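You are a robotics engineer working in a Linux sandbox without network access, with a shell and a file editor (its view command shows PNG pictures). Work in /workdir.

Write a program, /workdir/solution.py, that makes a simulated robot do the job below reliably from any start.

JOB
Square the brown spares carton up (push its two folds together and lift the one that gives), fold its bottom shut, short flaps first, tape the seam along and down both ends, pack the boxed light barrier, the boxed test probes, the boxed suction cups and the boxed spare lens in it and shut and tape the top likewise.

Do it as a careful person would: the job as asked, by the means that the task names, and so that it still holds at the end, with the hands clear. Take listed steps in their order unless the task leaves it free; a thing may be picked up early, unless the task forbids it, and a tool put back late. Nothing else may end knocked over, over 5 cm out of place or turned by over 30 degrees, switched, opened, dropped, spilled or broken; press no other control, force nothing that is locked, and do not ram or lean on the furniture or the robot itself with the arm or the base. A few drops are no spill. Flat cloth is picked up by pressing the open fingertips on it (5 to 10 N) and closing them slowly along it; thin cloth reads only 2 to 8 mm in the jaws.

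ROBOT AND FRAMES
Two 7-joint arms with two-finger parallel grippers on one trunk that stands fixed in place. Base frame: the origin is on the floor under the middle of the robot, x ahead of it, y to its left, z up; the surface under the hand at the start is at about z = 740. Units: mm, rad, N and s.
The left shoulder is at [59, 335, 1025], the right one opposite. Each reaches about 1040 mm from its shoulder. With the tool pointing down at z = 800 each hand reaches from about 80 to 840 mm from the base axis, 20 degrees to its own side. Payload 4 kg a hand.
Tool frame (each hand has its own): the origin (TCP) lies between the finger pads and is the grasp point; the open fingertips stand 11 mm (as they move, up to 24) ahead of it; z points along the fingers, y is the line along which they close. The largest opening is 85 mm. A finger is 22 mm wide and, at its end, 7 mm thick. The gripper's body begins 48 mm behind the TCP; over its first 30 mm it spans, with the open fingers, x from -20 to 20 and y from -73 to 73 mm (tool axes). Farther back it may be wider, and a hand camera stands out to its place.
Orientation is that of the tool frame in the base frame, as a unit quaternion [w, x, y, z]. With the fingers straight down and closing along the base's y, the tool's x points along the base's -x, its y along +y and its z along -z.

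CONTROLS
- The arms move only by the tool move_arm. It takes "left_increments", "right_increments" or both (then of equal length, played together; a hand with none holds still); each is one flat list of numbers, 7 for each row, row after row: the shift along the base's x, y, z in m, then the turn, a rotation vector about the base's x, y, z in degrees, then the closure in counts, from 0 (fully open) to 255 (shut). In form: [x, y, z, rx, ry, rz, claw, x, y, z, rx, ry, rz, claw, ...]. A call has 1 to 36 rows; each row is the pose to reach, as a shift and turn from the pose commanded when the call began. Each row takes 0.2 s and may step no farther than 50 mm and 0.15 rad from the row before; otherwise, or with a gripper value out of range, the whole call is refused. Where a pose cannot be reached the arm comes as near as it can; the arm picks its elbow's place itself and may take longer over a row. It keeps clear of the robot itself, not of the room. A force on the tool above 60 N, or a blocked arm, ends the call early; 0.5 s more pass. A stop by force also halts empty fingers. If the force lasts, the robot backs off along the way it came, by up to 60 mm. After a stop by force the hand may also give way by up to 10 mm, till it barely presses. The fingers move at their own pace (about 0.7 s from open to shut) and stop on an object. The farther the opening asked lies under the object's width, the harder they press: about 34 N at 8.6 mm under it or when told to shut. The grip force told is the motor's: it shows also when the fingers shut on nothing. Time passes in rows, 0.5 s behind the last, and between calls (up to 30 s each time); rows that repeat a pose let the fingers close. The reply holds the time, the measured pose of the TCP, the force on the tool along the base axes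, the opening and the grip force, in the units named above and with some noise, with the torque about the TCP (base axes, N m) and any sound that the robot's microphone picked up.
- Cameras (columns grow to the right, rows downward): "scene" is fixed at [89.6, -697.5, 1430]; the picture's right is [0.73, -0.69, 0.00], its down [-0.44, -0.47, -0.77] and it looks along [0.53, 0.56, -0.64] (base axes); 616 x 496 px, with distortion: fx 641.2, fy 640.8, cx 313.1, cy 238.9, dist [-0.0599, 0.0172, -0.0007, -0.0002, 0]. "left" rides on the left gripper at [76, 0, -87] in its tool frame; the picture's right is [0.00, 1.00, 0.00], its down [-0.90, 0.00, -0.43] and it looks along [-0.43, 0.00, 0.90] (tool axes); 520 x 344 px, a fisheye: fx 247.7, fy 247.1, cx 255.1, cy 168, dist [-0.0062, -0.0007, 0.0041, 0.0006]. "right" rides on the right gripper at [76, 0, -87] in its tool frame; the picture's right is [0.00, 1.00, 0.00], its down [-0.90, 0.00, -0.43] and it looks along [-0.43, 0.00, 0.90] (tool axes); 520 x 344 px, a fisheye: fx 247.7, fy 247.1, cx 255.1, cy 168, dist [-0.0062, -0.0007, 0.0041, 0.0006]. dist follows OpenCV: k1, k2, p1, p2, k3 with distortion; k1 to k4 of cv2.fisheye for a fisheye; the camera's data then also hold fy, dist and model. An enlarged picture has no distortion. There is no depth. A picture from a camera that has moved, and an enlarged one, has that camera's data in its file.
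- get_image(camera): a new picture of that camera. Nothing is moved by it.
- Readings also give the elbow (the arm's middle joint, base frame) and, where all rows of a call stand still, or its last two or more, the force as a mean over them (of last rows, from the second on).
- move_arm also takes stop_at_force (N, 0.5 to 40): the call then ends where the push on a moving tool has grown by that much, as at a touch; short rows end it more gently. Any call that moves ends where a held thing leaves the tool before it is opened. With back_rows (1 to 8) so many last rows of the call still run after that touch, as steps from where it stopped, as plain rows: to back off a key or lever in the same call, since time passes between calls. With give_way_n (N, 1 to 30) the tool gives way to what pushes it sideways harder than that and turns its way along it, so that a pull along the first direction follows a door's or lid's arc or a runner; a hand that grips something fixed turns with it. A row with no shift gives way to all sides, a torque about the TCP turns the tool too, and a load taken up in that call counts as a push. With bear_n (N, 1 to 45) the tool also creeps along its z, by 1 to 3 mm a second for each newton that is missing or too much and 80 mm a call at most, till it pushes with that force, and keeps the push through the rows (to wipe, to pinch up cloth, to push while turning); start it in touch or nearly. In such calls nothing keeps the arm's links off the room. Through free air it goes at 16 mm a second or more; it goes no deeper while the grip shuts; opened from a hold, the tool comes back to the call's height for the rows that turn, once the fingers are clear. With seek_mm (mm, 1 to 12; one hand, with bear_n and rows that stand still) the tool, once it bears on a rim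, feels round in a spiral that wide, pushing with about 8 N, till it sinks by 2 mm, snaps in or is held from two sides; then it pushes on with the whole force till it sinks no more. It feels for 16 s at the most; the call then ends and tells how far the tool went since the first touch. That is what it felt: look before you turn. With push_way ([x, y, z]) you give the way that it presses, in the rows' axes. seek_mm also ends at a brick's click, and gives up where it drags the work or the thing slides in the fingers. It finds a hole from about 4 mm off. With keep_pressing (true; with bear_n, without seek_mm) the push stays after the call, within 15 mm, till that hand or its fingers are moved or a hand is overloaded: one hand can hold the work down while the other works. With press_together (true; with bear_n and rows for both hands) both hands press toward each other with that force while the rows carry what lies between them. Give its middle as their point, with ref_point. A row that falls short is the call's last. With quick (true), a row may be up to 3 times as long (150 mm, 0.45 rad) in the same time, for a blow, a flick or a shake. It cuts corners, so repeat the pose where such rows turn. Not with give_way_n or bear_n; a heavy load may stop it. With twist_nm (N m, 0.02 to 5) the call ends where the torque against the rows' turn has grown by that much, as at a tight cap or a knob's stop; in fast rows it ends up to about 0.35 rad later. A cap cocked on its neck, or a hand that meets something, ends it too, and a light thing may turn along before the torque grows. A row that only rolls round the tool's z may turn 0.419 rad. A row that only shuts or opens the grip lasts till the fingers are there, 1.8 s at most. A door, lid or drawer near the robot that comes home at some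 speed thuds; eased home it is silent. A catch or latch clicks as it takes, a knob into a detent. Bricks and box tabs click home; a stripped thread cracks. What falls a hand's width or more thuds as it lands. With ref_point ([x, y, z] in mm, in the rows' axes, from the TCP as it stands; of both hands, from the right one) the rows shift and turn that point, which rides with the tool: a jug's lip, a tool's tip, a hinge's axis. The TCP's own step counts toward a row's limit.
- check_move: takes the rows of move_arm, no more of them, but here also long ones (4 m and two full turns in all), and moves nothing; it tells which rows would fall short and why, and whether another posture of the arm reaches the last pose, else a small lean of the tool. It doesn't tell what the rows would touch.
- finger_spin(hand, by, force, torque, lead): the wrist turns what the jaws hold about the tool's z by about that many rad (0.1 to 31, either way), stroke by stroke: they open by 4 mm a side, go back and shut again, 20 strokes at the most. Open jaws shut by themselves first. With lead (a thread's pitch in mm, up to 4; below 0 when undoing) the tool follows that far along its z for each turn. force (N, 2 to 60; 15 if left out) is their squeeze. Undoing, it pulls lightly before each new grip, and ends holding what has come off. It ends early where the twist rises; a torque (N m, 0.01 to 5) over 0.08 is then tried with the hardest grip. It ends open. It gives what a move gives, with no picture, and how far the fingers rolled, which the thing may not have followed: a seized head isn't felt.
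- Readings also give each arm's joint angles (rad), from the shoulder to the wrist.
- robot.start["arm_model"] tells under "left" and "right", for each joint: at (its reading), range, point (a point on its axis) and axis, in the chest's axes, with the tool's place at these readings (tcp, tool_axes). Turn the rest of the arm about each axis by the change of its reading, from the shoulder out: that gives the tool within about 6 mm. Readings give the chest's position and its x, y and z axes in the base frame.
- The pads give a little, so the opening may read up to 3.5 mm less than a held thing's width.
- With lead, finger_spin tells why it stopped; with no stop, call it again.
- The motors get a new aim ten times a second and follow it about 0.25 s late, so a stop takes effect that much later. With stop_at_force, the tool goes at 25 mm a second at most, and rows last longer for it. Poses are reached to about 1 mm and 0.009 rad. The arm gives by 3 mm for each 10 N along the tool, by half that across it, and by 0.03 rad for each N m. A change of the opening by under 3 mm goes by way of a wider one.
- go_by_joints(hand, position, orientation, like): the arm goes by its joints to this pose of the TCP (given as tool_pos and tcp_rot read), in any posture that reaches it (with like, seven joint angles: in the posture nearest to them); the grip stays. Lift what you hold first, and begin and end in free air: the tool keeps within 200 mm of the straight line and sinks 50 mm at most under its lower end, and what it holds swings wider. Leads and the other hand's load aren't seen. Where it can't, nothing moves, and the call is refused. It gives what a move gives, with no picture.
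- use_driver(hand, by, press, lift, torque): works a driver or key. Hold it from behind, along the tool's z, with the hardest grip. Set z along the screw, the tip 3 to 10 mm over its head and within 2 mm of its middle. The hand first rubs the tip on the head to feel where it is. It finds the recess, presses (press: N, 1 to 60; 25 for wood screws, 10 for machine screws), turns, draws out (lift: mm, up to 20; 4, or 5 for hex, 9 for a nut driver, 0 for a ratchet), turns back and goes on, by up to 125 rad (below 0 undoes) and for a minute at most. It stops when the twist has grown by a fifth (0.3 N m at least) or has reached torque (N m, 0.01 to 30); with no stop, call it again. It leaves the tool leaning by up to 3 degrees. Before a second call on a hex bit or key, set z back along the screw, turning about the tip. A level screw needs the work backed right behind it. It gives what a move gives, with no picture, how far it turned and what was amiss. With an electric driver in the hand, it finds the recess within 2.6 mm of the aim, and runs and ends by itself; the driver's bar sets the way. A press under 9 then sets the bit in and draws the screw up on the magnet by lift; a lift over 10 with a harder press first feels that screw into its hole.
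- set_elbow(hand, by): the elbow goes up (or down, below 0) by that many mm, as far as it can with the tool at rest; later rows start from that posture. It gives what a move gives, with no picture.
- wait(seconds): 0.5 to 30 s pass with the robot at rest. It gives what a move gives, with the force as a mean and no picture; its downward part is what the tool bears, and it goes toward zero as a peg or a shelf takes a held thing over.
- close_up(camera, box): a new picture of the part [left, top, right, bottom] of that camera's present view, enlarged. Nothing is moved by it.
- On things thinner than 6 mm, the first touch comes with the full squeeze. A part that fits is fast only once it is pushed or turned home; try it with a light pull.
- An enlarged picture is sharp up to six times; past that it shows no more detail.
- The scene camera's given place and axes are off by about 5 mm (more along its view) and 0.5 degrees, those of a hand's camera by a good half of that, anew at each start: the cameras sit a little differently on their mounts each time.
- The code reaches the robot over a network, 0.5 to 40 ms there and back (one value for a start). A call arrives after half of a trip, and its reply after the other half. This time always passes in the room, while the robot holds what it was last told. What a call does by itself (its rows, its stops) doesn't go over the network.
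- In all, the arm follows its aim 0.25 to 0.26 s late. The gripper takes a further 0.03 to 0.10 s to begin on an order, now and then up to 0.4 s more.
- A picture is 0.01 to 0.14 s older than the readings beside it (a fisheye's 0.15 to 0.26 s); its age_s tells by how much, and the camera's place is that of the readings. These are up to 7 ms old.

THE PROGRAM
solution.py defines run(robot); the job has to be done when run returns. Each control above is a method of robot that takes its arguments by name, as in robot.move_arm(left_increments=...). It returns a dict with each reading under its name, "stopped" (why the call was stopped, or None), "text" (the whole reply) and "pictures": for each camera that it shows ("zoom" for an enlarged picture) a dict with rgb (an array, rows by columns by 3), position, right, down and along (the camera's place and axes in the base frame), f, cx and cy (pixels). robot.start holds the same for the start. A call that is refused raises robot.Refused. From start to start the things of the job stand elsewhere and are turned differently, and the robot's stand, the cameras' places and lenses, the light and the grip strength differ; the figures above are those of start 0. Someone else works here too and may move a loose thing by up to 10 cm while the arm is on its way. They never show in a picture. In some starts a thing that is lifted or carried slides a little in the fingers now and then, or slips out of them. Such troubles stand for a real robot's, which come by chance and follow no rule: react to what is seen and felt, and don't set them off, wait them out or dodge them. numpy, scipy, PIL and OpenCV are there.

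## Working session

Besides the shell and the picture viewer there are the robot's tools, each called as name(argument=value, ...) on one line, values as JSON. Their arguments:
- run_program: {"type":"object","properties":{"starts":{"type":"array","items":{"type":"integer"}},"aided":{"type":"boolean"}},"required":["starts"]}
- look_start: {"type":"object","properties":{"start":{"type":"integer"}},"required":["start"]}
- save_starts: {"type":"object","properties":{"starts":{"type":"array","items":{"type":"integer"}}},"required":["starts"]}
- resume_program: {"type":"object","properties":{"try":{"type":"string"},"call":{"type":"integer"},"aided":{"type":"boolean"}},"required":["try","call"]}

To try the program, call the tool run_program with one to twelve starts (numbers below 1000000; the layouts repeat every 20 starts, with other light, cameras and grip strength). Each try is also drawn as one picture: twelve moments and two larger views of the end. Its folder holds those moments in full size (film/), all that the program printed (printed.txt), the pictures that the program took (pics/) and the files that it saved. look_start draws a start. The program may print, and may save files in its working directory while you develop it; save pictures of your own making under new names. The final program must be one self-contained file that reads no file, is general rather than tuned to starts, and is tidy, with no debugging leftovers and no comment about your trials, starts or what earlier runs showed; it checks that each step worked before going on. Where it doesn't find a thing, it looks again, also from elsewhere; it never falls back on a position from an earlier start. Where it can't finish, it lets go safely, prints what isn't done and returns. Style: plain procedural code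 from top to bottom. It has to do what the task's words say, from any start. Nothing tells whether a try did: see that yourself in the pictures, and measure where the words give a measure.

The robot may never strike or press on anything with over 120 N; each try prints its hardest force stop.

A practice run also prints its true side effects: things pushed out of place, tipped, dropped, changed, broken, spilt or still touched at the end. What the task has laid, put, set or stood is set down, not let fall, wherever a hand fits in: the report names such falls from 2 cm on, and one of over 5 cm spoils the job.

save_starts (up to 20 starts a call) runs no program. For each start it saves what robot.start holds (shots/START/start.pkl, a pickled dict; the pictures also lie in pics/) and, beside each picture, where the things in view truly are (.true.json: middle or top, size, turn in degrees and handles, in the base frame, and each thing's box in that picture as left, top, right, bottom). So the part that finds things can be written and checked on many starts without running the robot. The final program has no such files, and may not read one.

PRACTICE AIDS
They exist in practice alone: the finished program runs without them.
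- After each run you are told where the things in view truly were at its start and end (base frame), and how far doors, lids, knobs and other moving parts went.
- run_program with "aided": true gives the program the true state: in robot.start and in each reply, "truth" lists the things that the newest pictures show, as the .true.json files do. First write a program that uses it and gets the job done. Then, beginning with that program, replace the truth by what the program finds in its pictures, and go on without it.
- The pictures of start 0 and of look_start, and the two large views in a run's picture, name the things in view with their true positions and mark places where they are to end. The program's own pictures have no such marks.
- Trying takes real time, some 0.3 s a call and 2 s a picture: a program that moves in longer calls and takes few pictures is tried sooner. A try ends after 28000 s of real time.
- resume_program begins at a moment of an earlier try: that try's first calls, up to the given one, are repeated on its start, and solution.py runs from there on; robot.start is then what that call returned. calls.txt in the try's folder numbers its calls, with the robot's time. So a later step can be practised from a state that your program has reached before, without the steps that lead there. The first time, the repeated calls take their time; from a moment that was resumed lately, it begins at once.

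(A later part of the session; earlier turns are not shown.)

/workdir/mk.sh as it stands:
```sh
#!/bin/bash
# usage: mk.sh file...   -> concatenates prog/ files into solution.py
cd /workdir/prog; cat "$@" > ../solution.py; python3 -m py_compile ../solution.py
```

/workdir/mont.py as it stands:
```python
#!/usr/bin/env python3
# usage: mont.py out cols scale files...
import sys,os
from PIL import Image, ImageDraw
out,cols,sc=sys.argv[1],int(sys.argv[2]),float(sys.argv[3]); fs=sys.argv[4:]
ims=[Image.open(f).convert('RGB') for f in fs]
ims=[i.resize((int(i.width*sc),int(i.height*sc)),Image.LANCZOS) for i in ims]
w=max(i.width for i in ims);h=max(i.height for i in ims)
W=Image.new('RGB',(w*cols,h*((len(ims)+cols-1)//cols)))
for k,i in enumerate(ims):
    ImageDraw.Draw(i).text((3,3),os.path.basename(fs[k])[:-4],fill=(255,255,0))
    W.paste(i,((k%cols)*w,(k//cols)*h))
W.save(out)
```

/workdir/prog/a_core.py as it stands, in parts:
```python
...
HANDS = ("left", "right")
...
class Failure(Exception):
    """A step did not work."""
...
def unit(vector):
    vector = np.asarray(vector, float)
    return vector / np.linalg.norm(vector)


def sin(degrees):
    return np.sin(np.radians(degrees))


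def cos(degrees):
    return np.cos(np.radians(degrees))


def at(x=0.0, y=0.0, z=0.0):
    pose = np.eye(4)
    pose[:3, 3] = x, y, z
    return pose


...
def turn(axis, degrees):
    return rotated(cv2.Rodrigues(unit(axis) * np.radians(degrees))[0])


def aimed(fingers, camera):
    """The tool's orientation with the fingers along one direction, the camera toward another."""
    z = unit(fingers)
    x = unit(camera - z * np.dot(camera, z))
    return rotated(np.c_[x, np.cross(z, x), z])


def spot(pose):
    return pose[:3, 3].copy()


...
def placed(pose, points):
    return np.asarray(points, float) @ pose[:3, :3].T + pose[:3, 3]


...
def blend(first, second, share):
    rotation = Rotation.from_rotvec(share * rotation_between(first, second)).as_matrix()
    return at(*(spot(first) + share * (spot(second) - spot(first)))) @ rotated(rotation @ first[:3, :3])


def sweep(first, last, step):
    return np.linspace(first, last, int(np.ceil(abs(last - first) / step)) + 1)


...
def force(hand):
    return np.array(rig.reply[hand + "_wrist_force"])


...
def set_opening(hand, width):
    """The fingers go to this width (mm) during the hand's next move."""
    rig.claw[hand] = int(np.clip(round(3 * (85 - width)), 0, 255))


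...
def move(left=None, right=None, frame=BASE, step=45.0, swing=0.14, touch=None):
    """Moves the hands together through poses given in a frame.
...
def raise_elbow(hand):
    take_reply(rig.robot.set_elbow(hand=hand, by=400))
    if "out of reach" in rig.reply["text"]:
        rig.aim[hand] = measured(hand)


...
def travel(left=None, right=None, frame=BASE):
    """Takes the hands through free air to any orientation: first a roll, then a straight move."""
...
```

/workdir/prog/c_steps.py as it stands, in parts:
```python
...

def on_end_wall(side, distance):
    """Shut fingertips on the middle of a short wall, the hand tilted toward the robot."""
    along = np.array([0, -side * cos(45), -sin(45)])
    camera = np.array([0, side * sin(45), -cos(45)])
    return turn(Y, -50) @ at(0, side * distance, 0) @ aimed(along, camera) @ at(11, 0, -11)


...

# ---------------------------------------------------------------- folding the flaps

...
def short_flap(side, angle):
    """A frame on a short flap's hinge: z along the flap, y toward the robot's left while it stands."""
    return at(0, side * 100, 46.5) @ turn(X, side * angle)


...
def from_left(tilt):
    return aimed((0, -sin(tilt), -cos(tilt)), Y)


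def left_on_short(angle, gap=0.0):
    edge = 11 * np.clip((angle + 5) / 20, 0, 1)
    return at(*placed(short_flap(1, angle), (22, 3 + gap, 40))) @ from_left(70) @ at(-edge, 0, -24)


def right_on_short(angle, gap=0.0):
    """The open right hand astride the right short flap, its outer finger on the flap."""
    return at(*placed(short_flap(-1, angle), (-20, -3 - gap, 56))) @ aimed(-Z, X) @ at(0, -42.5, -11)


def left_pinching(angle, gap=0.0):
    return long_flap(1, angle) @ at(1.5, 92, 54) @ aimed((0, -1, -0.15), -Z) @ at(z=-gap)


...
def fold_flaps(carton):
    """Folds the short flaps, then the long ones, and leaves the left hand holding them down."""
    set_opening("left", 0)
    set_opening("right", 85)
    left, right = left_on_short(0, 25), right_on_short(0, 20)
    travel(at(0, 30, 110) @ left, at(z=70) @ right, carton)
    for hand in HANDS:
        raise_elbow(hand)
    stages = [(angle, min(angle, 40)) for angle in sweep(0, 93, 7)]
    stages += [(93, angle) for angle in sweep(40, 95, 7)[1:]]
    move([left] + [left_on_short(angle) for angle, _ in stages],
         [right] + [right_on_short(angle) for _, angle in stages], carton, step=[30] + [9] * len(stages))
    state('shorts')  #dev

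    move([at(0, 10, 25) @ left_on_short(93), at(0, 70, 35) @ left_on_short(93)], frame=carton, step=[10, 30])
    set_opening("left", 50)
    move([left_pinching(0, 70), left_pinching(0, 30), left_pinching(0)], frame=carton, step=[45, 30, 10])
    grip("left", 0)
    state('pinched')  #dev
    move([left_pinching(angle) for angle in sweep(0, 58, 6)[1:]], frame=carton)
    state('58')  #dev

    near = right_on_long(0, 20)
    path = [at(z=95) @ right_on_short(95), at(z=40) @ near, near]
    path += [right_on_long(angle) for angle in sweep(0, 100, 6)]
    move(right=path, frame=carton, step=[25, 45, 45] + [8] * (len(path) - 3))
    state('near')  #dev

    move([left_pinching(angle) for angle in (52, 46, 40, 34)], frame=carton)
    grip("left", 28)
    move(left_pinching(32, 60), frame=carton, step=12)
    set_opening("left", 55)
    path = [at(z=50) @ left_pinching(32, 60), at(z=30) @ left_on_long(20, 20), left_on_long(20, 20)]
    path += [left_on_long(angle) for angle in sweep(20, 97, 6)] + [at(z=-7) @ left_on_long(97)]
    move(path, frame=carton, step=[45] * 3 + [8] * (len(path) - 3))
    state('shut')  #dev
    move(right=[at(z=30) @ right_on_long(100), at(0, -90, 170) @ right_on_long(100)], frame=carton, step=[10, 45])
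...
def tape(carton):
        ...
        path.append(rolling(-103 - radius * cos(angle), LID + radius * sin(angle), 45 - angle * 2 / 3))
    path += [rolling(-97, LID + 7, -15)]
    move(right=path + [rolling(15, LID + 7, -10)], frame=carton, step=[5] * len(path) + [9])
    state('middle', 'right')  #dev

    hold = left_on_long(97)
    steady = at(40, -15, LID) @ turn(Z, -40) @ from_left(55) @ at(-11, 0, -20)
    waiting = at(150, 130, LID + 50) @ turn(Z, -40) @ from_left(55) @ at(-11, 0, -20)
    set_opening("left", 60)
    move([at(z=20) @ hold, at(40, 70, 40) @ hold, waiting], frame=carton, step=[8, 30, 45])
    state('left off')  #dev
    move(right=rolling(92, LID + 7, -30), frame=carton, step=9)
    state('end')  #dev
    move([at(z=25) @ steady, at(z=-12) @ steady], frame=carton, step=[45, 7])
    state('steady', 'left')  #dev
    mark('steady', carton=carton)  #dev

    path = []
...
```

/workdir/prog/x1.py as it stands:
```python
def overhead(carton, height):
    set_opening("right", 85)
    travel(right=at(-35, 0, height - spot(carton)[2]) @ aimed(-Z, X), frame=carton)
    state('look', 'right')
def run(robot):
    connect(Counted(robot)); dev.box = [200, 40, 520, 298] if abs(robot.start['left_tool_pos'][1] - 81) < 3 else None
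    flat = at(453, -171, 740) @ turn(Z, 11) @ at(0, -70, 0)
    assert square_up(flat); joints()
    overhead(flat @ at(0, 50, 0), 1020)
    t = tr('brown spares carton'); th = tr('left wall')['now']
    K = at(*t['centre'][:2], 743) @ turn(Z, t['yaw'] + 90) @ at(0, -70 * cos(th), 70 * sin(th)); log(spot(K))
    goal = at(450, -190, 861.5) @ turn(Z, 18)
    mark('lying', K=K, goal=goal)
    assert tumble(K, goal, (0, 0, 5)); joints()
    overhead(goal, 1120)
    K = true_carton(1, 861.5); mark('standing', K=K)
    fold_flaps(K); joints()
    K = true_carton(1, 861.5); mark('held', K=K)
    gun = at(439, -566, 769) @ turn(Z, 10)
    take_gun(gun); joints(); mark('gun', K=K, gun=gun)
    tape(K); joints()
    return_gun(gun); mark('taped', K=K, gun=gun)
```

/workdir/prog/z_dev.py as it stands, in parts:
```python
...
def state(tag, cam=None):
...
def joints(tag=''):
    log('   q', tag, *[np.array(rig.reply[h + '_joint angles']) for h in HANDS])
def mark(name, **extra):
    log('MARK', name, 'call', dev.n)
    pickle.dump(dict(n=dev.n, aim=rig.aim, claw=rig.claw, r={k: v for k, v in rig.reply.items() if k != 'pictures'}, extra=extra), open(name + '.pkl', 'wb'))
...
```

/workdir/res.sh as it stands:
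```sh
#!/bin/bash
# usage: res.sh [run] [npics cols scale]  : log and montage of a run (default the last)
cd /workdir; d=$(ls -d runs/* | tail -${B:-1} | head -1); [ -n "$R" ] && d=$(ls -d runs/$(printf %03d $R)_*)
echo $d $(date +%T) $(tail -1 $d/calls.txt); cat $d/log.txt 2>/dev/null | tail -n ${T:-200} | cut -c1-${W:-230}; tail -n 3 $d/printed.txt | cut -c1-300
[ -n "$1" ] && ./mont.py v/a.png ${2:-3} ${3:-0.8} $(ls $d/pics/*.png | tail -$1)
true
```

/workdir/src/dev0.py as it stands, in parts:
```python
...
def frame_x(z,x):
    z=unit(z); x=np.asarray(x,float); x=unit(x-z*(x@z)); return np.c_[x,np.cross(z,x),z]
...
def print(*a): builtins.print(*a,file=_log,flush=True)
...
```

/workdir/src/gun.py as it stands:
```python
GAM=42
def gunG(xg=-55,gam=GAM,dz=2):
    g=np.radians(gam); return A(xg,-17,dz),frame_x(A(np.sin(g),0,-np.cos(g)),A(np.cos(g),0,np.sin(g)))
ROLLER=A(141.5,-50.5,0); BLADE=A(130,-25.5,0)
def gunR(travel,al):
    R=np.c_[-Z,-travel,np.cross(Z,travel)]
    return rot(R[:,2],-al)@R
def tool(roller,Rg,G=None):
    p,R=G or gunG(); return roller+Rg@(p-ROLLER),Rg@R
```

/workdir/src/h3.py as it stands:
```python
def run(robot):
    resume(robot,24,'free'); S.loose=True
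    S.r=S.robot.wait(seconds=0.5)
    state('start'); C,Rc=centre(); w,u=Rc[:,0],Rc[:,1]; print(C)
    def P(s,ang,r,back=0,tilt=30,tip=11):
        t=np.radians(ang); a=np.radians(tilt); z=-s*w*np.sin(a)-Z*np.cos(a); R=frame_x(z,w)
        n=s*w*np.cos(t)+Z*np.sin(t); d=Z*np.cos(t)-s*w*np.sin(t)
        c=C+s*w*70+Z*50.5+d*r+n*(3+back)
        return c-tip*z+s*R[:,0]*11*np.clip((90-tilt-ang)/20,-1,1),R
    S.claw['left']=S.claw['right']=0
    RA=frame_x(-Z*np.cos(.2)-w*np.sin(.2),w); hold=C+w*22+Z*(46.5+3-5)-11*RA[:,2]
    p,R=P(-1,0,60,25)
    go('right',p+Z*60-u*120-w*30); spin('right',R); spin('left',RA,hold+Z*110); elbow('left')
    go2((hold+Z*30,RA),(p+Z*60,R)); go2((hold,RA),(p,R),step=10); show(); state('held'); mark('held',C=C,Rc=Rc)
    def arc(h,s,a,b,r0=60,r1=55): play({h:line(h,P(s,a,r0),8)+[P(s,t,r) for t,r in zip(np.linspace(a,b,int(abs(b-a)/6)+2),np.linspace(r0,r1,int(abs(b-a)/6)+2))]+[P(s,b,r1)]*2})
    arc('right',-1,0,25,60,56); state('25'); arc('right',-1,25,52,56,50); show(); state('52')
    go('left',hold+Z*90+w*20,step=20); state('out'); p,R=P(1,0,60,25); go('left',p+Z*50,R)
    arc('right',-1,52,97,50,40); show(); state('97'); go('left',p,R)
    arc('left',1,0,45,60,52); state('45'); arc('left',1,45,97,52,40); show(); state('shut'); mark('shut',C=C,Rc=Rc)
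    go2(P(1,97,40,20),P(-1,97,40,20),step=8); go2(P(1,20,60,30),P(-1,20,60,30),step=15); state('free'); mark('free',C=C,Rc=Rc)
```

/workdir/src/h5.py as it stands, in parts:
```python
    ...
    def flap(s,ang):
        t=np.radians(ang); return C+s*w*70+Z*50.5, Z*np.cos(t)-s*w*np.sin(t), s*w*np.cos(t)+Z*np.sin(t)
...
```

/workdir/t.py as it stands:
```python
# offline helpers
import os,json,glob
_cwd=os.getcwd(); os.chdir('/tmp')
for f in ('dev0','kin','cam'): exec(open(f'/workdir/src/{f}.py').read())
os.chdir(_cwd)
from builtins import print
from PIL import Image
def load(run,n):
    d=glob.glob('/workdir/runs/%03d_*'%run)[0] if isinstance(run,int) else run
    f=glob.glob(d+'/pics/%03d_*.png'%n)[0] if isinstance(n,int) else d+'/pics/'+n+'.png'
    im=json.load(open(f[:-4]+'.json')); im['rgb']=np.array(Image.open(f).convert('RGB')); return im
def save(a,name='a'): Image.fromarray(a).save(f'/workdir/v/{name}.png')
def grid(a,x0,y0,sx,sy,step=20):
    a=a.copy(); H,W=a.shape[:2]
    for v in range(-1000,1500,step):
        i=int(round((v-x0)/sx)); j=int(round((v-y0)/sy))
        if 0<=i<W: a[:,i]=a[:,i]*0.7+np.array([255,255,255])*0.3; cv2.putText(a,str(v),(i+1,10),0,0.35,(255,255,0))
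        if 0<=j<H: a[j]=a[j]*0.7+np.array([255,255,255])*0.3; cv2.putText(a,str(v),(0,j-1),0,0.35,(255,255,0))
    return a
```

run_program(starts=[4,24], aided=true)

```text
start 4: the program crashed; ended at 92 s after 44 calls; force stops 1, the hardest at 68 N; side effects: sp carton left bottom is still touched; sp carton front bottom is still touched; picture: runs/036_start4/film.png
truly, at the start (base frame, mm): brown spares carton middle [453.0, -171.0, 742.0], turned -79.0 degrees; boxed light barrier middle [315.0, 10.0, 756.0], turned -53.0 degrees; brown spares carton inside top [409.0, -180.0, 813.0], turned -79.0 degrees; boxed test probes middle [457.0, 158.0, 753.0], turned 103.0 degrees; boxed suction cups middle [507.0, 37.0, 757.0], turned -11.0 degrees; boxed spare lens middle [637.0, 83.0, 760.0], turned -53.0 degrees; brown spares carton back wall middle [479.0, -309.0, 751.0], turned to 178.0 degrees (shut 90.0, open 0.0); brown spares carton back top flap middle [564.0, -292.0, 751.0], turned to 0.0 degrees (shut 90.0, open 0.0); brown spares carton back bottom flap middle [394.0, -325.0, 751.0], turned to 0.0 degrees (shut 90.0, open 0.0); brown spares carton left wall middle [447.0, -142.0, 748.0], turned to 2.0 degrees (shut 90.0, open 0.0); brown spares carton front top flap middle [537.0, -155.0, 742.0], turned to 0.0 degrees (shut 90.0, open 0.0); brown spares carton left top flap middle [528.0, -126.0, 748.0], turned to 0.0 degrees (shut 90.0, open 0.0); brown spares carton front bottom flap middle [368.0, -188.0, 742.0], turned to 0.0 degrees (shut 90.0, open 0.0); brown spares carton left bottom flap middle [366.0, -157.0, 748.0], turned to 0.0 degrees (shut 90.0, open 0.0); leaflet middle [764.0, -337.0, 873.0], turned -87.0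 degrees; cream tape roll middle [330.0, 260.0, 764.0], turned -90.0 degrees
truly, at the end (base frame, mm): brown spares carton middle [416.0, -186.0, 861.0], turned -81.0 degrees; boxed light barrier middle [315.0, 10.0, 756.0], turned -53.0 degrees; brown spares carton inside top [488.0, -175.0, 904.0], turned -81.0 degrees; boxed test probes middle [457.0, 158.0, 753.0], turned 103.0 degrees; boxed suction cups middle [507.0, 37.0, 757.0], turned -11.0 degrees; boxed spare lens middle [637.0, 83.0, 760.0], turned -53.0 degrees; brown spares carton left bottom flap middle [475.0, -110.0, 927.0], turned to 53.8 degrees (shut 90.0, open 0.0); brown spares carton front bottom flap middle [415.0, -186.0, 947.0], turned to -3.7 degrees (shut 90.0, open 0.0); brown spares carton left wall middle [473.0, -82.0, 859.0], turned to 84.2 degrees (shut 90.0, open 0.0); brown spares carton right bottom flap middle [503.0, -259.0, 932.0], turned to 42.4 degrees (shut 90.0, open 0.0); brown spares carton back bottom flap middle [569.0, -177.0, 943.0], turned to -13.2 degrees (shut 90.0, open 0.0); brown spares carton right wall middle [503.0, -283.0, 859.0], turned to 84.2 degrees (shut 90.0, open 0.0); brown spares carton back wall middle [559.0, -179.0, 858.0], turned to 95.8 degrees (shut 90.0, open 0.0); brown spares carton left top flap middle [471.0, -83.0, 777.0], turned to 1.3 degrees (shut 90.0, open 0.0); brown spares carton front top flap middle [409.0, -187.0, 775.0], turned to -9.1 degrees (shut 90.0, open 0.0); brown spares carton back top flap middle [547.0, -180.0, 774.0], turned to 18.2 degrees (shut 90.0, open 0.0)
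truly, parts that move: brown spares carton back wall turns from 90 (shut) to 0 (open) degrees: 178 at the start, 82.4 to 178 on the way, 95.8 at the end; brown spares carton back top flap turns from 90 (shut) to 0 (open) degrees: 0 at the start, 0 to 18.2 on the way, 18.2 at the end; brown spares carton back bottom flap turns from 90 (shut) to 0 (open) degrees: 0 at the start, -32.3 to 0 on the way, -13.2 at the end; brown spares carton left wall turns from 90 (shut) to 0 (open) degrees: 2 at the start, 2 to 97.6 on the way, 84.2 at the end; brown spares carton front top flap turns from 90 (shut) to 0 (open) degrees: 0 at the start, -9.1 to 2.6 on the way, -9.1 at the end; brown spares carton left top flap turns from 90 (shut) to 0 (open) degrees: 0 at the start, 0 to 1.3 on the way, 1.3 at the end; brown spares carton front bottom flap turns from 90 (shut) to 0 (open) degrees: 0 at the start, -29.1 to 0.1 on the way, -3.7 at the end; brown spares carton left bottom flap turns from 90 (shut) to 0 (open) degrees: 0 at the start, 0 to 65.4 on the way, 53.8 at the end
Traceback (most recent call last):
  File "solution.py", line 574, in run
    fold_flaps(K); joints()
    ~~~~~~~~~~^^^
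  File "solution.py", line 420, in fold_flaps
    move(right=path, frame=carton, step=[25, 45, 45] + [8] * (len(path) - 3))
    ~~~~^^^^^^^^^^^^^^^^^^^^^^^^^^^^^^^^^^^^^^^^^^^^^^^^^^^^^^^^^^^^^^^^^^^^^
  File "solution.py", line 175, in move
    raise Failure(stop)
<run_path>.Failure: stopped in row 22 (right hand): the force on the tool passed its limit at 68 N (the readings are from after the stop); the commanded pose is now the measured one

start 24: the program crashed; ended at 49 s after 24 calls; force stops 0; side effects: none; picture: runs/036_start24/film.png
truly, at the start (base frame, mm): brown spares carton middle [453.0, -171.0, 742.0], turned -79.0 degrees; boxed light barrier middle [315.0, 10.0, 756.0], turned -53.0 degrees; brown spares carton inside top [409.0, -180.0, 813.0], turned -79.0 degrees; boxed test probes middle [457.0, 158.0, 753.0], turned 103.0 degrees; boxed suction cups middle [507.0, 38.0, 757.0], turned -11.0 degrees; boxed spare lens middle [637.0, 83.0, 760.0], turned -53.0 degrees; brown spares carton back wall middle [479.0, -308.0, 751.0], turned to 178.0 degrees (shut 90.0, open 0.0); brown spares carton back top flap middle [564.0, -292.0, 751.0], turned to 0.0 degrees (shut 90.0, open 0.0); brown spares carton right wall middle [485.0, -338.0, 744.0], turned to 2.0 degrees (shut 90.0, open 0.0); brown spares carton back bottom flap middle [394.0, -325.0, 751.0], turned to 0.0 degrees (shut 90.0, open 0.0); brown spares carton right top flap middle [566.0, -322.0, 744.0], turned to -0.0 degrees (shut 90.0, open 0.0); brown spares carton left wall middle [447.0, -141.0, 748.0], turned to 2.0 degrees (shut 90.0, open 0.0); brown spares carton right bottom flap middle [404.0, -354.0, 744.0], turned to -0.0 degrees (shut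 90.0, open 0.0); brown spares carton front top flap middle [537.0, -155.0, 742.0], turned to 0.0 degrees (shut 90.0, open 0.0); brown spares carton left top flap middle [528.0, -126.0, 748.0], turned to 0.0 degrees (shut 90.0, open 0.0); brown spares carton front bottom flap middle [368.0, -187.0, 742.0], turned to 0.0 degrees (shut 90.0, open 0.0)
truly, at the end (base frame, mm): brown spares carton middle [452.0, -155.0, 742.0], turned -80.0 degrees; boxed light barrier middle [315.0, 10.0, 756.0], turned -53.0 degrees; brown spares carton inside top [408.0, -163.0, 813.0], turned -80.0 degrees; boxed test probes middle [457.0, 158.0, 753.0], turned 103.0 degrees; boxed suction cups middle [507.0, 38.0, 757.0], turned -11.0 degrees; boxed spare lens middle [637.0, 83.0, 760.0], turned -53.0 degrees; brown spares carton right wall middle [473.0, -272.0, 811.0], turned to 76.1 degrees (shut 90.0, open 0.0); brown spares carton left wall middle [436.0, -71.0, 812.0], turned to 76.1 degrees (shut 90.0, open 0.0); brown spares carton back wall middle [457.0, -188.0, 881.0], turned to 103.9 degrees (shut 90.0, open 0.0); brown spares carton right bottom flap middle [391.0, -286.0, 811.0], turned to -0.0 degrees (shut 90.0, open 0.0); brown spares carton right top flap middle [554.0, -257.0, 811.0], turned to -0.0 degrees (shut 90.0, open 0.0); brown spares carton left top flap middle [518.0, -57.0, 812.0], turned to 0.0 degrees (shut 90.0, open 0.0); brown spares carton left bottom flap middle [355.0, -86.0, 812.0], turned to 0.0 degrees (shut 90.0, open 0.0); brown spares carton back bottom flap middle [373.0, -203.0, 881.0], turned to 0.0 degrees (shut 90.0, open 0.0); brown spares carton back top flap middle [542.0, -173.0, 881.0], turned to 0.0 degrees (shut 90.0, open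 0.0); brown spares carton front top flap middle [537.0, -140.0, 742.0], turned to 0.6 degrees (shut 90.0, open 0.0)
truly, parts that move: brown spares carton back wall turns from 90 (shut) to 0 (open) degrees: 178 at the start, 81.9 to 178 on the way, 103.9 at the end; brown spares carton back top flap turns from 90 (shut) to 0 (open) degrees: 0 at the start, 0 to 0 on the way, 0 at the end; brown spares carton right wall turns from 90 (shut) to 0 (open) degrees: 2 at the start, 2 to 98.1 on the way, 76.1 at the end; brown spares carton back bottom flap turns from 90 (shut) to 0 (open) degrees: 0 at the start, 0 to 0 on the way, 0 at the end; brown spares carton right top flap turns from 90 (shut) to 0 (open) degrees: -0 at the start, -0 to -0 on the way, -0 at the end; brown spares carton left wall turns from 90 (shut) to 0 (open) degrees: 2 at the start, 2 to 98.1 on the way, 76.1 at the end; brown spares carton right bottom flap turns from 90 (shut) to 0 (open) degrees: -0 at the start, -0 to -0 on the way, -0 at the end; brown spares carton front top flap turns from 90 (shut) to 0 (open) degrees: 0 at the start, 0 to 0.6 on the way, 0.6 at the end
Traceback (most recent call last):
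  File "solution.py", line 571, in run
    assert tumble(K, goal, (0, 0, 5)); joints()
           ~~~~~~^^^^^^^^^^^^^^^^^^^^
  File "solution.py", line 332, in tumble
    move(*hands([carton], 130))
    ~~~~^^^^^^^^^^^^^^^^^^^^^^^
  File "solution.py", line 175, in move
    raise Failure(stop)
<run_path>.Failure: left hand out of reach, approached as far as the arm can: row 1 (row 1: joint 4 at its end (1 is at the shoulder); short by 7.0 mm and 0.0 rad)
```

```bash
cd /workdir && B=2 ./res.sh; ./res.sh; ls -l --time-style=full-iso runs/036*/solution.py runs/037*/solution.py runs/036*/film.png runs/037*/film.png
```

```text
runs/036_start24 05:22:28 24 49.4 s move_arm
95        t24 #8 [448, -170, 749] -81.0 3 bb=0 bt=0 bw=83.6 fb=0.2 lb=0 lt=0 lw=96.4 rb=-0 rt=-0 rw=96.4 F [-0.6  2.4  6. ] [ 0.4 -2.1  0.8] w 56 56 
   stop: stopped in row 1 (right hand): the force on the tool changed by as much as was asked; the commanded pose now lies on the row's line, as far along as the tool got F [0.8 1.3 0.3] [ 1.2 -0.9  1.9]
alone     t28 #12 [451, -169, 742] -79.0 0 bb=0 bt=0 bw=84.6 fb=0.2 ft=0.6 lb=0 lw=95.4 rb=-0 rt=-0 rw=95.4 F [-0.3  0.2 -1.1] [-1.8 -0.6  7.1] w 62 56 
   q  [-0.6  0.4 -1.   2.1 -0.4  0.5 -1.8] [-0.3  0.2  0.1  1.8 -0.5  1.   0. ]
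look      t39 #17 [452, -155, 742] -80.0 0 bb=0 bt=0 bw=103.9 lb=0 lt=0 lw=76.1 rb=-0 rt=-0 rw=76.1 F [-0.6  0.4 -0.3] [ 0.4 -0.2  0.7] w 62 85 
[ 454.9 -171.6  811. ]
MARK lying call 17
   stop: left hand out of reach, approached as far as the arm can: row 1 (row 1: joint 4 at its end (1 is at the shoulder); short by 18.0 mm and 0.0 rad) F [ 0.4 -0.4  0.3] [-0.1 -0.4 -0.6]
   stop: left hand out of reach, approached as far as the arm can: row 1 (row 1: joint 4 at its end (1 is at the shoulder); short by 10.0 mm and 0.0 rad) F [-0.8  0.5 -0.4] [ 0.2  0.3 -0.5]
   stop: left hand out of reach, approached as far as the arm can: row 1 (row 1: joint 4 at its end (1 is at the shoulder); short by 7.0 mm and 0.0 rad) F [0.4 0.  0.1] [-0.1  0.   0.7]
  File "solution.py", line 175, in move
    raise Failure(stop)
<run_path>.Failure: left hand out of reach, approached as far as the arm can: row 1 (row 1: joint 4 at its end (1 is at the shoulder); short by 7.0 mm and 0.0 rad)
runs/036_start4 05:22:28 44 91.9 s move_arm
95        t23 #8 [450, -169, 748] -80.0 3 bb=0 bt=0 bw=82.7 fb=0.1 ft=0.3 lb=0 lt=0 lw=97.3 rb=-0 rw=97.3 F [-1.9  3.6  9. ] [ 0.  -0.7  0.6] w 56 56 
   stop: stopped in row 1 (right hand): the force on the tool changed by as much as was asked; the commanded pose now lies on the row's line, as far along as the tool got F [-0.4  1.9  0.4] [-0.8 -0.3  2. ]
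alone     t27 #12 [453, -165, 742] -80.0 0 bb=0 bt=0 bw=86.9 fb=0.1 ft=1.2 lb=0 lt=0 lw=93.1 rb=-0 rw=93.1 F [ 0.4  0.5 -0.5] [ 0.1 -0.8  7.1] w 62 56 
   q  [-0.5  0.4 -0.9  2.1 -0.5  0.5 -1.7] [-0.3  0.2  0.1  1.8 -0.5  1.   0. ]
look      t38 #17 [455, -156, 742] -80.0 0 bb=0 bt=0 bw=104.5 lb=0 lt=0 lw=75.5 rb=-0 rt=-0 rw=75.5 F [1.1 0.  0.6] [0.9 0.  0. ] w 62 85 
[ 458.  -173.3  810.8]
MARK lying call 17
squeezed  t52 #24 [456, -156, 742] -80.0 0 bb=0 bt=0 bw=107.7 fb=0.1 lb=0 lt=0 lw=72.3 rb=-0 rt=-0 rw=72.3 F [-4.2 19.6  1.4] [  4.8 -19.9   0.3] w 0 0 
down      t58 #26 [381, -207, 861] -72.0 90 bb=0 bt=0.1 bw=96.4 ft=2.6 lb=0 lt=0 lw=83.6 rb=-0 rt=-0 rw=83.6 F [-7.4 23.8  4.2] [  7.1 -23.1   2.9] w 0 0 
   q  [-0.3  1.1 -2.1  2.  -1.6 -1.3 -0.7] [-0.4  0.6  0.   1.3 -0.7  1.8 -0.7]
look      t65 #31 [380, -205, 861] -72.0 90 bb=0 bt=0.1 bw=96.7 fb=0.1 ft=1.7 lb=0 lt=0 lw=83.3 rb=-0 rw=83.3 F [-0.6  0.5  0.6] [ 0.1  0.4 -0.8] w 0 85 
   true carton [ 450.5 -190.7  861.5] 18.0 83.3
MARK standing call 31
shorts    t79 #36 [380, -184, 861] -83.0 90 bb=-32.2 bt=8.4 bw=105.1 fb=-29.1 ft=-1.3 lb=65.4 lt=0 lw=74.9 rb=67.6 rw=74.9 F [ 4.1  9.8 18.6] [ -2.  -19.1  38.8] w 0 88 
   stop: stopped in row 4 (right hand): the held thing left the tool; the commanded pose is now the measured one F [-0.2  2.4  3.3] [-1.7 -3.1  4.8]
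pinched   t84 #41 [385, -189, 861] -84.0 90 bb=-14 bt=5.1 bw=95.6 fb=-11.4 ft=-1.5 lb=42.9 lw=84.4 rb=74.8 rt=-0 rw=84.4 F [1.  0.  0.6] [-0.7 -1.5  6. ] w 0 87 
58        t87 #43 [384, -189, 861] -84.0 90 bb=-14 bw=95.6 fb=-11.4 ft=-1 lb=51.3 lt=0 lw=84.4 rb=74.8 rt=-0 rw=84.4 F [2.4 2.  4.5] [-2.5 -0.9  5.9] w 0 87 
   stop: stopped in row 22 (right hand): the force on the tool passed its limit at 68 N (the readings are from after the stop); the commanded pose is now the measured one F [0.5 1.6 2.1] [-2.6 -2.1 10.2]
  File "solution.py", line 175, in move
    raise Failure(stop)
<run_path>.Failure: stopped in row 22 (right hand): the force on the tool passed its limit at 68 N (the readings are from after the stop); the commanded pose is now the measured one
-rw-r--r-- 1 agent agent 1281436 1970-01-01 00:00:00.000000000 +0000 runs/036_start24/film.png
-rw-r--r-- 1 agent agent   24080 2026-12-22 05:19:20.508290540 +0000 runs/036_start24/solution.py
-rw-r--r-- 1 agent agent 1419676 1970-01-01 00:00:00.000000000 +0000 runs/036_start4/film.png
-rw-r--r-- 1 agent agent   24080 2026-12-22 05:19:34.219982282 +0000 runs/036_start4/solution.pyls: cannot access 'runs/037*/solution.py': No such file or directory
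ls: cannot access 'runs/037*/film.png': No such file or directory
```

```bash
cd /workdir && cat > /tmp/k4.py <<'E'
src=open('/tmp/k1.py').read().split("if __name__")[0]; exec(src)
def conep(C,yaw,s,n,phi,d):
    Rc=rot(Z,yaw)@rot(Y,n); f=np.radians(phi); z=A(0,-s*np.cos(f),-np.sin(f)); x=A(0,s*np.sin(f),-np.cos(f))
    R=Rc@frame_x(z,x); return C+Rc@(s*Y*d)+R@A(11,0,-20),R
def j6(h,p,R):
    sg=1 if h=='left' else -1
    Sh=A(60,335.4*sg,1024.9); Wr=p-R[:,2]*309.5; d=np.linalg.norm(Wr-Sh); a=(Wr-Sh)/d
    if d>733: return d,9
    l1,l2=420.7,314.4; x=(l1*l1-l2*l2+d*d)/(2*d); r=np.sqrt(max(l1*l1-x*x,0)); up=unit(Z-a*a[2])
    return d,min(np.arccos(unit(Wr-(Sh+a*x+rot(a,sw)@up*r))@R[:,2]) for sw in (-25,0,25))
for C,yaw in ((A(450,-130,861),18),(A(470,-130,861),15),(A(450,-220,861),18),(A(470,-220,861),15),(A(450,-130,794),18),(A(470,-130,813),0),(A(470,-220,813),0),(A(490,-81,813),0),(A(460,-280,813),0)):
  for phi in (35,45,55):
    print(C.astype(int),yaw,phi,'L dist',[int(j6('left',*conep(C,yaw,1,n,phi,125))[0]) for n in (-50,-40,-30,-20)],'R dist',[int(j6('right',*conep(C,yaw,-1,n,phi,125))[0]) for n in (-50,-40)],
      'R far',['%d/%.2f'%j6('right',*conep(C,yaw,-1,n,phi,125)) for n in (40,50,60)],'L far',['%d/%.2f'%j6('left',*conep(C,yaw,1,n,phi,100)) for n in (50,60)])
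E
python3 /tmp/k4.py
```

```text
[ 450 -130  861] 18 35 L dist [191, 198, 212, 231] R dist [443, 456] R far ['640/1.80', '660/1.93', '678/2.06'] L far ['412/0.81', '432/0.93']
[ 450 -130  861] 18 45 L dist [205, 214, 230, 252] R dist [391, 410] R far ['648/1.83', '673/2.00', '695/2.17'] L far ['457/0.86', '479/1.00']
[ 450 -130  861] 18 55 L dist [241, 249, 266, 288] R dist [340, 365] R far ['653/1.85', '683/2.05', '708/2.27'] L far ['504/0.99', '527/1.14']
[ 470 -130  861] 15 35 L dist [212, 223, 241, 263] R dist [441, 455] R far ['644/1.79', '665/1.93', '683/2.06'] L far ['453/0.88', '473/1.00']
[ 470 -130  861] 15 45 L dist [216, 230, 252, 278] R dist [389, 409] R far ['653/1.83', '679/2.00', '701/2.18'] L far ['497/0.96', '519/1.10']
[ 470 -130  861] 15 55 L dist [244, 258, 280, 309] R dist [338, 364] R far ['661/1.86', '690/2.07', '716/2.30'] L far ['542/1.11', '566/1.26']
[ 450 -220  861] 18 35 L dist [259, 262, 270, 283] R dist [494, 504] R far ['665/1.97', '684/2.10', '701/2.24'] L far ['436/0.76', '453/0.87']
[ 450 -220  861] 18 45 L dist [284, 288, 297, 311] R dist [443, 458] R far ['667/1.97', '691/2.14', '711/2.33'] L far ['483/0.79', '502/0.94']
[ 450 -220  861] 18 55 L dist [325, 329, 338, 353] R dist [391, 411] R far ['666/1.96', '694/2.16', '717/2.39'] L far ['532/0.93', '553/1.09']
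[ 470 -220  861] 15 35 L dist [271, 278, 290, 307] R dist [491, 503] R far ['671/1.97', '690/2.11', '707/2.26'] L far ['474/0.81', '492/0.93']
[ 470 -220  861] 15 45 L dist [288, 297, 311, 331] R dist [440, 457] R far ['675/1.98', '698/2.16', '719/2.37'] L far ['521/0.89', '542/1.04']
[ 470 -220  861] 15 55 L dist [323, 332, 347, 368] R dist [388, 410] R far ['675/1.98', '703/2.20', '727/2.46'] L far ['570/1.06', '592/1.21']
[ 450 -130  794] 18 35 L dist [217, 217, 225, 239] R dist [455, 465] R far ['646/1.74', '668/1.88', '689/2.03'] L far ['425/0.80', '448/0.91']
[ 450 -130  794] 18 45 L dist [222, 221, 230, 248] R dist [400, 414] R far ['650/1.75', '678/1.94', '703/2.13'] L far ['465/0.82', '491/0.97']
[ 450 -130  794] 18 55 L dist [249, 248, 258, 276] R dist [345, 364] R far ['653/1.76', '685/1.98', '714/2.22'] L far ['508/0.92', '536/1.09']
[ 470 -130  813] 0 35 L dist [295, 310, 331, 356] R dist [348, 361] R far ['565/1.41', '589/1.54', '611/1.67'] L far ['563/1.17', '585/1.30']
[ 470 -130  813] 0 45 L dist [266, 286, 314, 347] R dist [294, 312] R far ['578/1.45', '607/1.61', '633/1.77'] L far ['599/1.29', '625/1.45']
[ 470 -130  813] 0 55 L dist [255, 279, 312, 351] R dist [242, 267] R far ['591/1.50', '624/1.69', '653/1.87'] L far ['635/1.44', '664/1.63']
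[ 470 -220  813] 0 35 L dist [327, 340, 359, 383] R dist [406, 416] R far ['602/1.60', '625/1.73', '645/1.86'] L far ['584/1.11', '605/1.24']
[ 470 -220  813] 0 45 L dist [311, 328, 353, 383] R dist [351, 366] R far ['609/1.62', '637/1.78', '662/1.94'] L far ['624/1.25', '649/1.41']
[ 470 -220  813] 0 55 L dist [314, 334, 362, 396] R dist [296, 317] R far ['615/1.64', '647/1.83', '675/2.03'] L far ['665/1.45', '692/1.64']
[490 -81 813] 0 35 L dist [307, 323, 344, 371] R dist [340, 354] R far ['569/1.37', '594/1.50', '616/1.63'] L far ['577/1.26', '599/1.39']
[490 -81 813] 0 45 L dist [270, 292, 321, 356] R dist [288, 308] R far ['586/1.42', '616/1.59', '642/1.75'] L far ['610/1.38', '637/1.54']
[490 -81 813] 0 55 L dist [250, 276, 312, 354] R dist [241, 269] R far ['603/1.49', '637/1.68', '666/1.87'] L far ['644/1.53', '673/1.72']
[ 460 -280  813] 0 35 L dist [351, 363, 380, 402] R dist [444, 453] R far ['625/1.72', '646/1.85', '665/1.99'] L far ['596/1.06', '617/1.19']
[ 460 -280  813] 0 45 L dist [344, 359, 381, 408] R dist [390, 403] R far ['628/1.72', '654/1.89', '678/2.06'] L far ['638/1.22', '662/1.38']
[ 460 -280  813] 0 55 L dist [355, 372, 397, 427] R dist [335, 353] R far ['629/1.72', '660/1.92', '687/2.12'] L far ['681/1.44', '708/1.65']
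```

```bash
cd /workdir && python3 - <<'E'
p='prog/c_steps.py'; s=open(p).read()
a=s.index("def on_end_wall"); b=s.index("# ---------------------------------------------------------------- folding the flaps")
s=s[:a]+'''def on_end_walls(poses, tilt, gap):
    """Both hands' paths with the fingertips a gap away from the short walls, tilted about the seam."""
    return [[pose @ turn(Y, tilt) @ at(0, side * (103 + gap), 0) @ aimed((0, -side, -1), side * Y) @ at(11, 0, -20)
             for pose in poses] for side in (1, -1)]


def reach_for_ends(carton):
    for hand in HANDS:
        set_opening(hand, 50)
    travel(*[path[0] for path in on_end_walls([at(z=1010 - spot(carton)[2]) @ carton], 0, 50)])
    for hand in HANDS:
        raise_elbow(hand)
    move(*on_end_walls([at(z=30) @ carton], 0, 35))


def leave_ends(carton):
    move(*on_end_walls([at(z=40) @ carton, at(z=1050 - spot(carton)[2]) @ carton], 0, 45))


def carry(carton, goal, grasp, tip=0):
    """Takes the carton between the hands and sets it down elsewhere, tipped away from the robot.

    carton and goal are upright frames in its middle before and after; grasp is the point
    between the hands, in the first of them.
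    """
    def hands(poses, gap):
        return on_end_walls([pose @ at(*grasp) for pose in poses], -tip / 2, gap)

    for hand in HANDS:
        set_opening(hand, 50)
    move(*[near + shut for near, shut in zip(hands([carton], 22), hands([carton], -10))], step=[45, 5])
    state('squeezed')  #dev
    squeeze = (force("left") - force("right")) @ carton[:3, 1] / 2
    if squeeze < 5:
        raise Failure("the carton is not between the hands")
    height = 900 if tip else spot(carton)[2] + 10
    lifted, over = [at(z=height - spot(pose)[2]) @ pose for pose in (carton, goal)]
    path = [lifted] + [blend(lifted, over, share) @ turn(Y, tip * share) for share in sweep(0, 1, 1 / 12 if tip else 0.2)[1:]]
    steps = [20] + [45] * (len(path) - 1) + [20, 5]
    path += [at(z=lift) @ goal @ turn(Y, tip) for lift in (8, -2)]
    move(*hands(path, -10), step=steps)
    state('down')  #dev
    for hand in HANDS:
        set_opening(hand, 54)
    move(*hands(path[-1:], 22), step=6)
    state('let go')  #dev


'''+s[b:]
a=s.index("def left_on_short"); b=s.index("def left_pinching")
s=s[:a]+'''def left_on_short(angle, gap=0.0):
    edge = 11 * np.clip((angle + 5) / 20, 0, 1)
    return at(*placed(short_flap(1, angle), (-12, 3 + gap, 40))) @ from_left(70) @ at(-edge, 0, -19)


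def right_on_short(angle, gap=0.0):
    """The open right hand astride the right short flap, its outer finger on the flap."""
    return at(*placed(short_flap(-1, angle), (-12, -3 - gap, 56))) @ aimed(-Z, X) @ at(0, -42.5, -11)


'''+s[b:]
s=s.replace('''    set_opening("left", 0)
    set_opening("right", 85)''','''    set_opening("left", 60)
    set_opening("right", 85)''')
s=s.replace('''    move([at(0, 10, 25) @ left_on_short(93)''','''    set_opening("left", 64)
    move([at(0, 10, 25) @ left_on_short(93)''')
s=s.replace("sweep(0, 58, 6)[1:]]","sweep(0, 52, 6)[1:]]").replace("(52, 46, 40, 34)","(46, 40, 34)").replace("state('58')","state('52')")
open(p,'w').write(s)
p='prog/x1.py'; s=open(p).read()
a=s.index("    goal ="); b=s.index("    overhead(goal")
s=s[:a]+'''    mid = at(470, -190, 861.5); goal = at(450, -190, 861.5) @ turn(Z, 20)
    mark('lying', K=K, goal=goal)
    reach_for_ends(K); carry(K, mid, (0, 0, 12), 90); joints()
    carry(mid, goal, (0, 0, 10)); joints(); leave_ends(goal)
'''+s[b:]
open(p,'w').write(s)
E
./mk.sh a_core.py c_steps.py z_dev.py x1.py
```

```text
(no output)
```

run_program(starts=[4], aided=true)

```text
start 4: the program ran to its end; ended at 208 s after 107 calls; force stops 0; side effects: none; picture: runs/037_start4/film.png
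truly, at the start (base frame, mm): brown spares carton middle [453.0, -171.0, 742.0], turned -79.0 degrees; boxed light barrier middle [315.0, 10.0, 756.0], turned -53.0 degrees; brown spares carton inside top [409.0, -180.0, 813.0], turned -79.0 degrees; boxed test probes middle [457.0, 158.0, 753.0], turned 103.0 degrees; boxed suction cups middle [507.0, 37.0, 757.0], turned -11.0 degrees; boxed spare lens middle [637.0, 83.0, 760.0], turned -53.0 degrees; brown spares carton back wall middle [479.0, -309.0, 751.0], turned to 178.0 degrees (shut 90.0, open 0.0); brown spares carton back top flap middle [564.0, -292.0, 751.0], turned to 0.0 degrees (shut 90.0, open 0.0); brown spares carton back bottom flap middle [394.0, -325.0, 751.0], turned to 0.0 degrees (shut 90.0, open 0.0); brown spares carton left wall middle [447.0, -142.0, 748.0], turned to 2.0 degrees (shut 90.0, open 0.0); brown spares carton front top flap middle [537.0, -155.0, 742.0], turned to 0.0 degrees (shut 90.0, open 0.0); brown spares carton left top flap middle [528.0, -126.0, 748.0], turned to 0.0 degrees (shut 90.0, open 0.0); brown spares carton front bottom flap middle [368.0, -188.0, 742.0], turned to 0.0 degrees (shut 90.0, open 0.0); brown spares carton left bottom flap middle [366.0, -157.0, 748.0], turned to 0.0 degrees (shut 90.0, open 0.0); leaflet middle [764.0, -337.0, 873.0], turned -87.0 degrees; cream tape roll middle [330.0, 260.0, 764.0], turned -90.0 degrees
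truly, at the end (base frame, mm): brown spares carton middle [268.0, -165.0, 861.0], turned -70.0 degrees; boxed light barrier middle [315.0, 11.0, 756.0], turned -53.0 degrees; boxed test probes middle [457.0, 158.0, 753.0], turned 103.0 degrees; boxed suction cups middle [507.0, 37.0, 757.0], turned -11.0 degrees; boxed spare lens middle [637.0, 83.0, 760.0], turned -53.0 degrees; red tape gun middle [439.0, -567.0, 769.0], turned 10.0 degrees; brown spares carton back bottom flap middle [407.0, -127.0, 948.0], turned to -1.2 degrees (shut 90.0, open 0.0); brown tape roll middle [360.0, -760.0, 764.0], turned -90.0 degrees; brown spares carton left bottom flap middle [310.0, -75.0, 932.0], turned to 47.2 degrees (shut 90.0, open 0.0); brown spares carton back wall middle [407.0, -127.0, 861.0], turned to 94.9 degrees (shut 90.0, open 0.0); brown tape roll middle [580.0, -760.0, 764.0], turned -90.0 degrees; brown spares carton left wall middle [303.0, -50.0, 861.0], turned to 85.1 degrees (shut 90.0, open 0.0); brown spares carton right bottom flap middle [365.0, -218.0, 933.0], turned to 45.2 degrees (shut 90.0, open 0.0); brown spares carton front bottom flap middle [267.0, -165.0, 947.0], turned to -1.5 degrees (shut 90.0, open 0.0); brown spares carton right wall middle [372.0, -242.0, 861.0], turned to 85.1 degrees (shut 90.0, open 0.0); brown spares carton back top flap middle [407.0, -127.0, 775.0], turned to -0.1 degrees (shut 90.0, open 0.0)
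truly, parts that move: brown spares carton back wall turns from 90 (shut) to 0 (open) degrees: 178 at the start, 82.4 to 178 on the way, 94.9 at the end; brown spares carton back top flap turns from 90 (shut) to 0 (open) degrees: 0 at the start, -0.8 to 3.2 on the way, -0.1 at the end; brown spares carton back bottom flap turns from 90 (shut) to 0 (open) degrees: 0 at the start, -4.8 to 4.9 on the way, -1.2 at the end; brown spares carton left wall turns from 90 (shut) to 0 (open) degrees: 2 at the start, 2 to 97.6 on the way, 85.1 at the end; brown spares carton front top flap turns from 90 (shut) to 0 (open) degrees: 0 at the start, 0 to 19.2 on the way, 7.9 at the end; brown spares carton left top flap turns from 90 (shut) to 0 (open) degrees: 0 at the start, -1.5 to 0 on the way, -1.2 at the end; brown spares carton front bottom flap turns from 90 (shut) to 0 (open) degrees: 0 at the start, -3.5 to 1.5 on the way, -1.5 at the end; brown spares carton left bottom flap turns from 90 (shut) to 0 (open) degrees: 0 at the start, 0 to 90.1 on the way, 47.2 at the end
```

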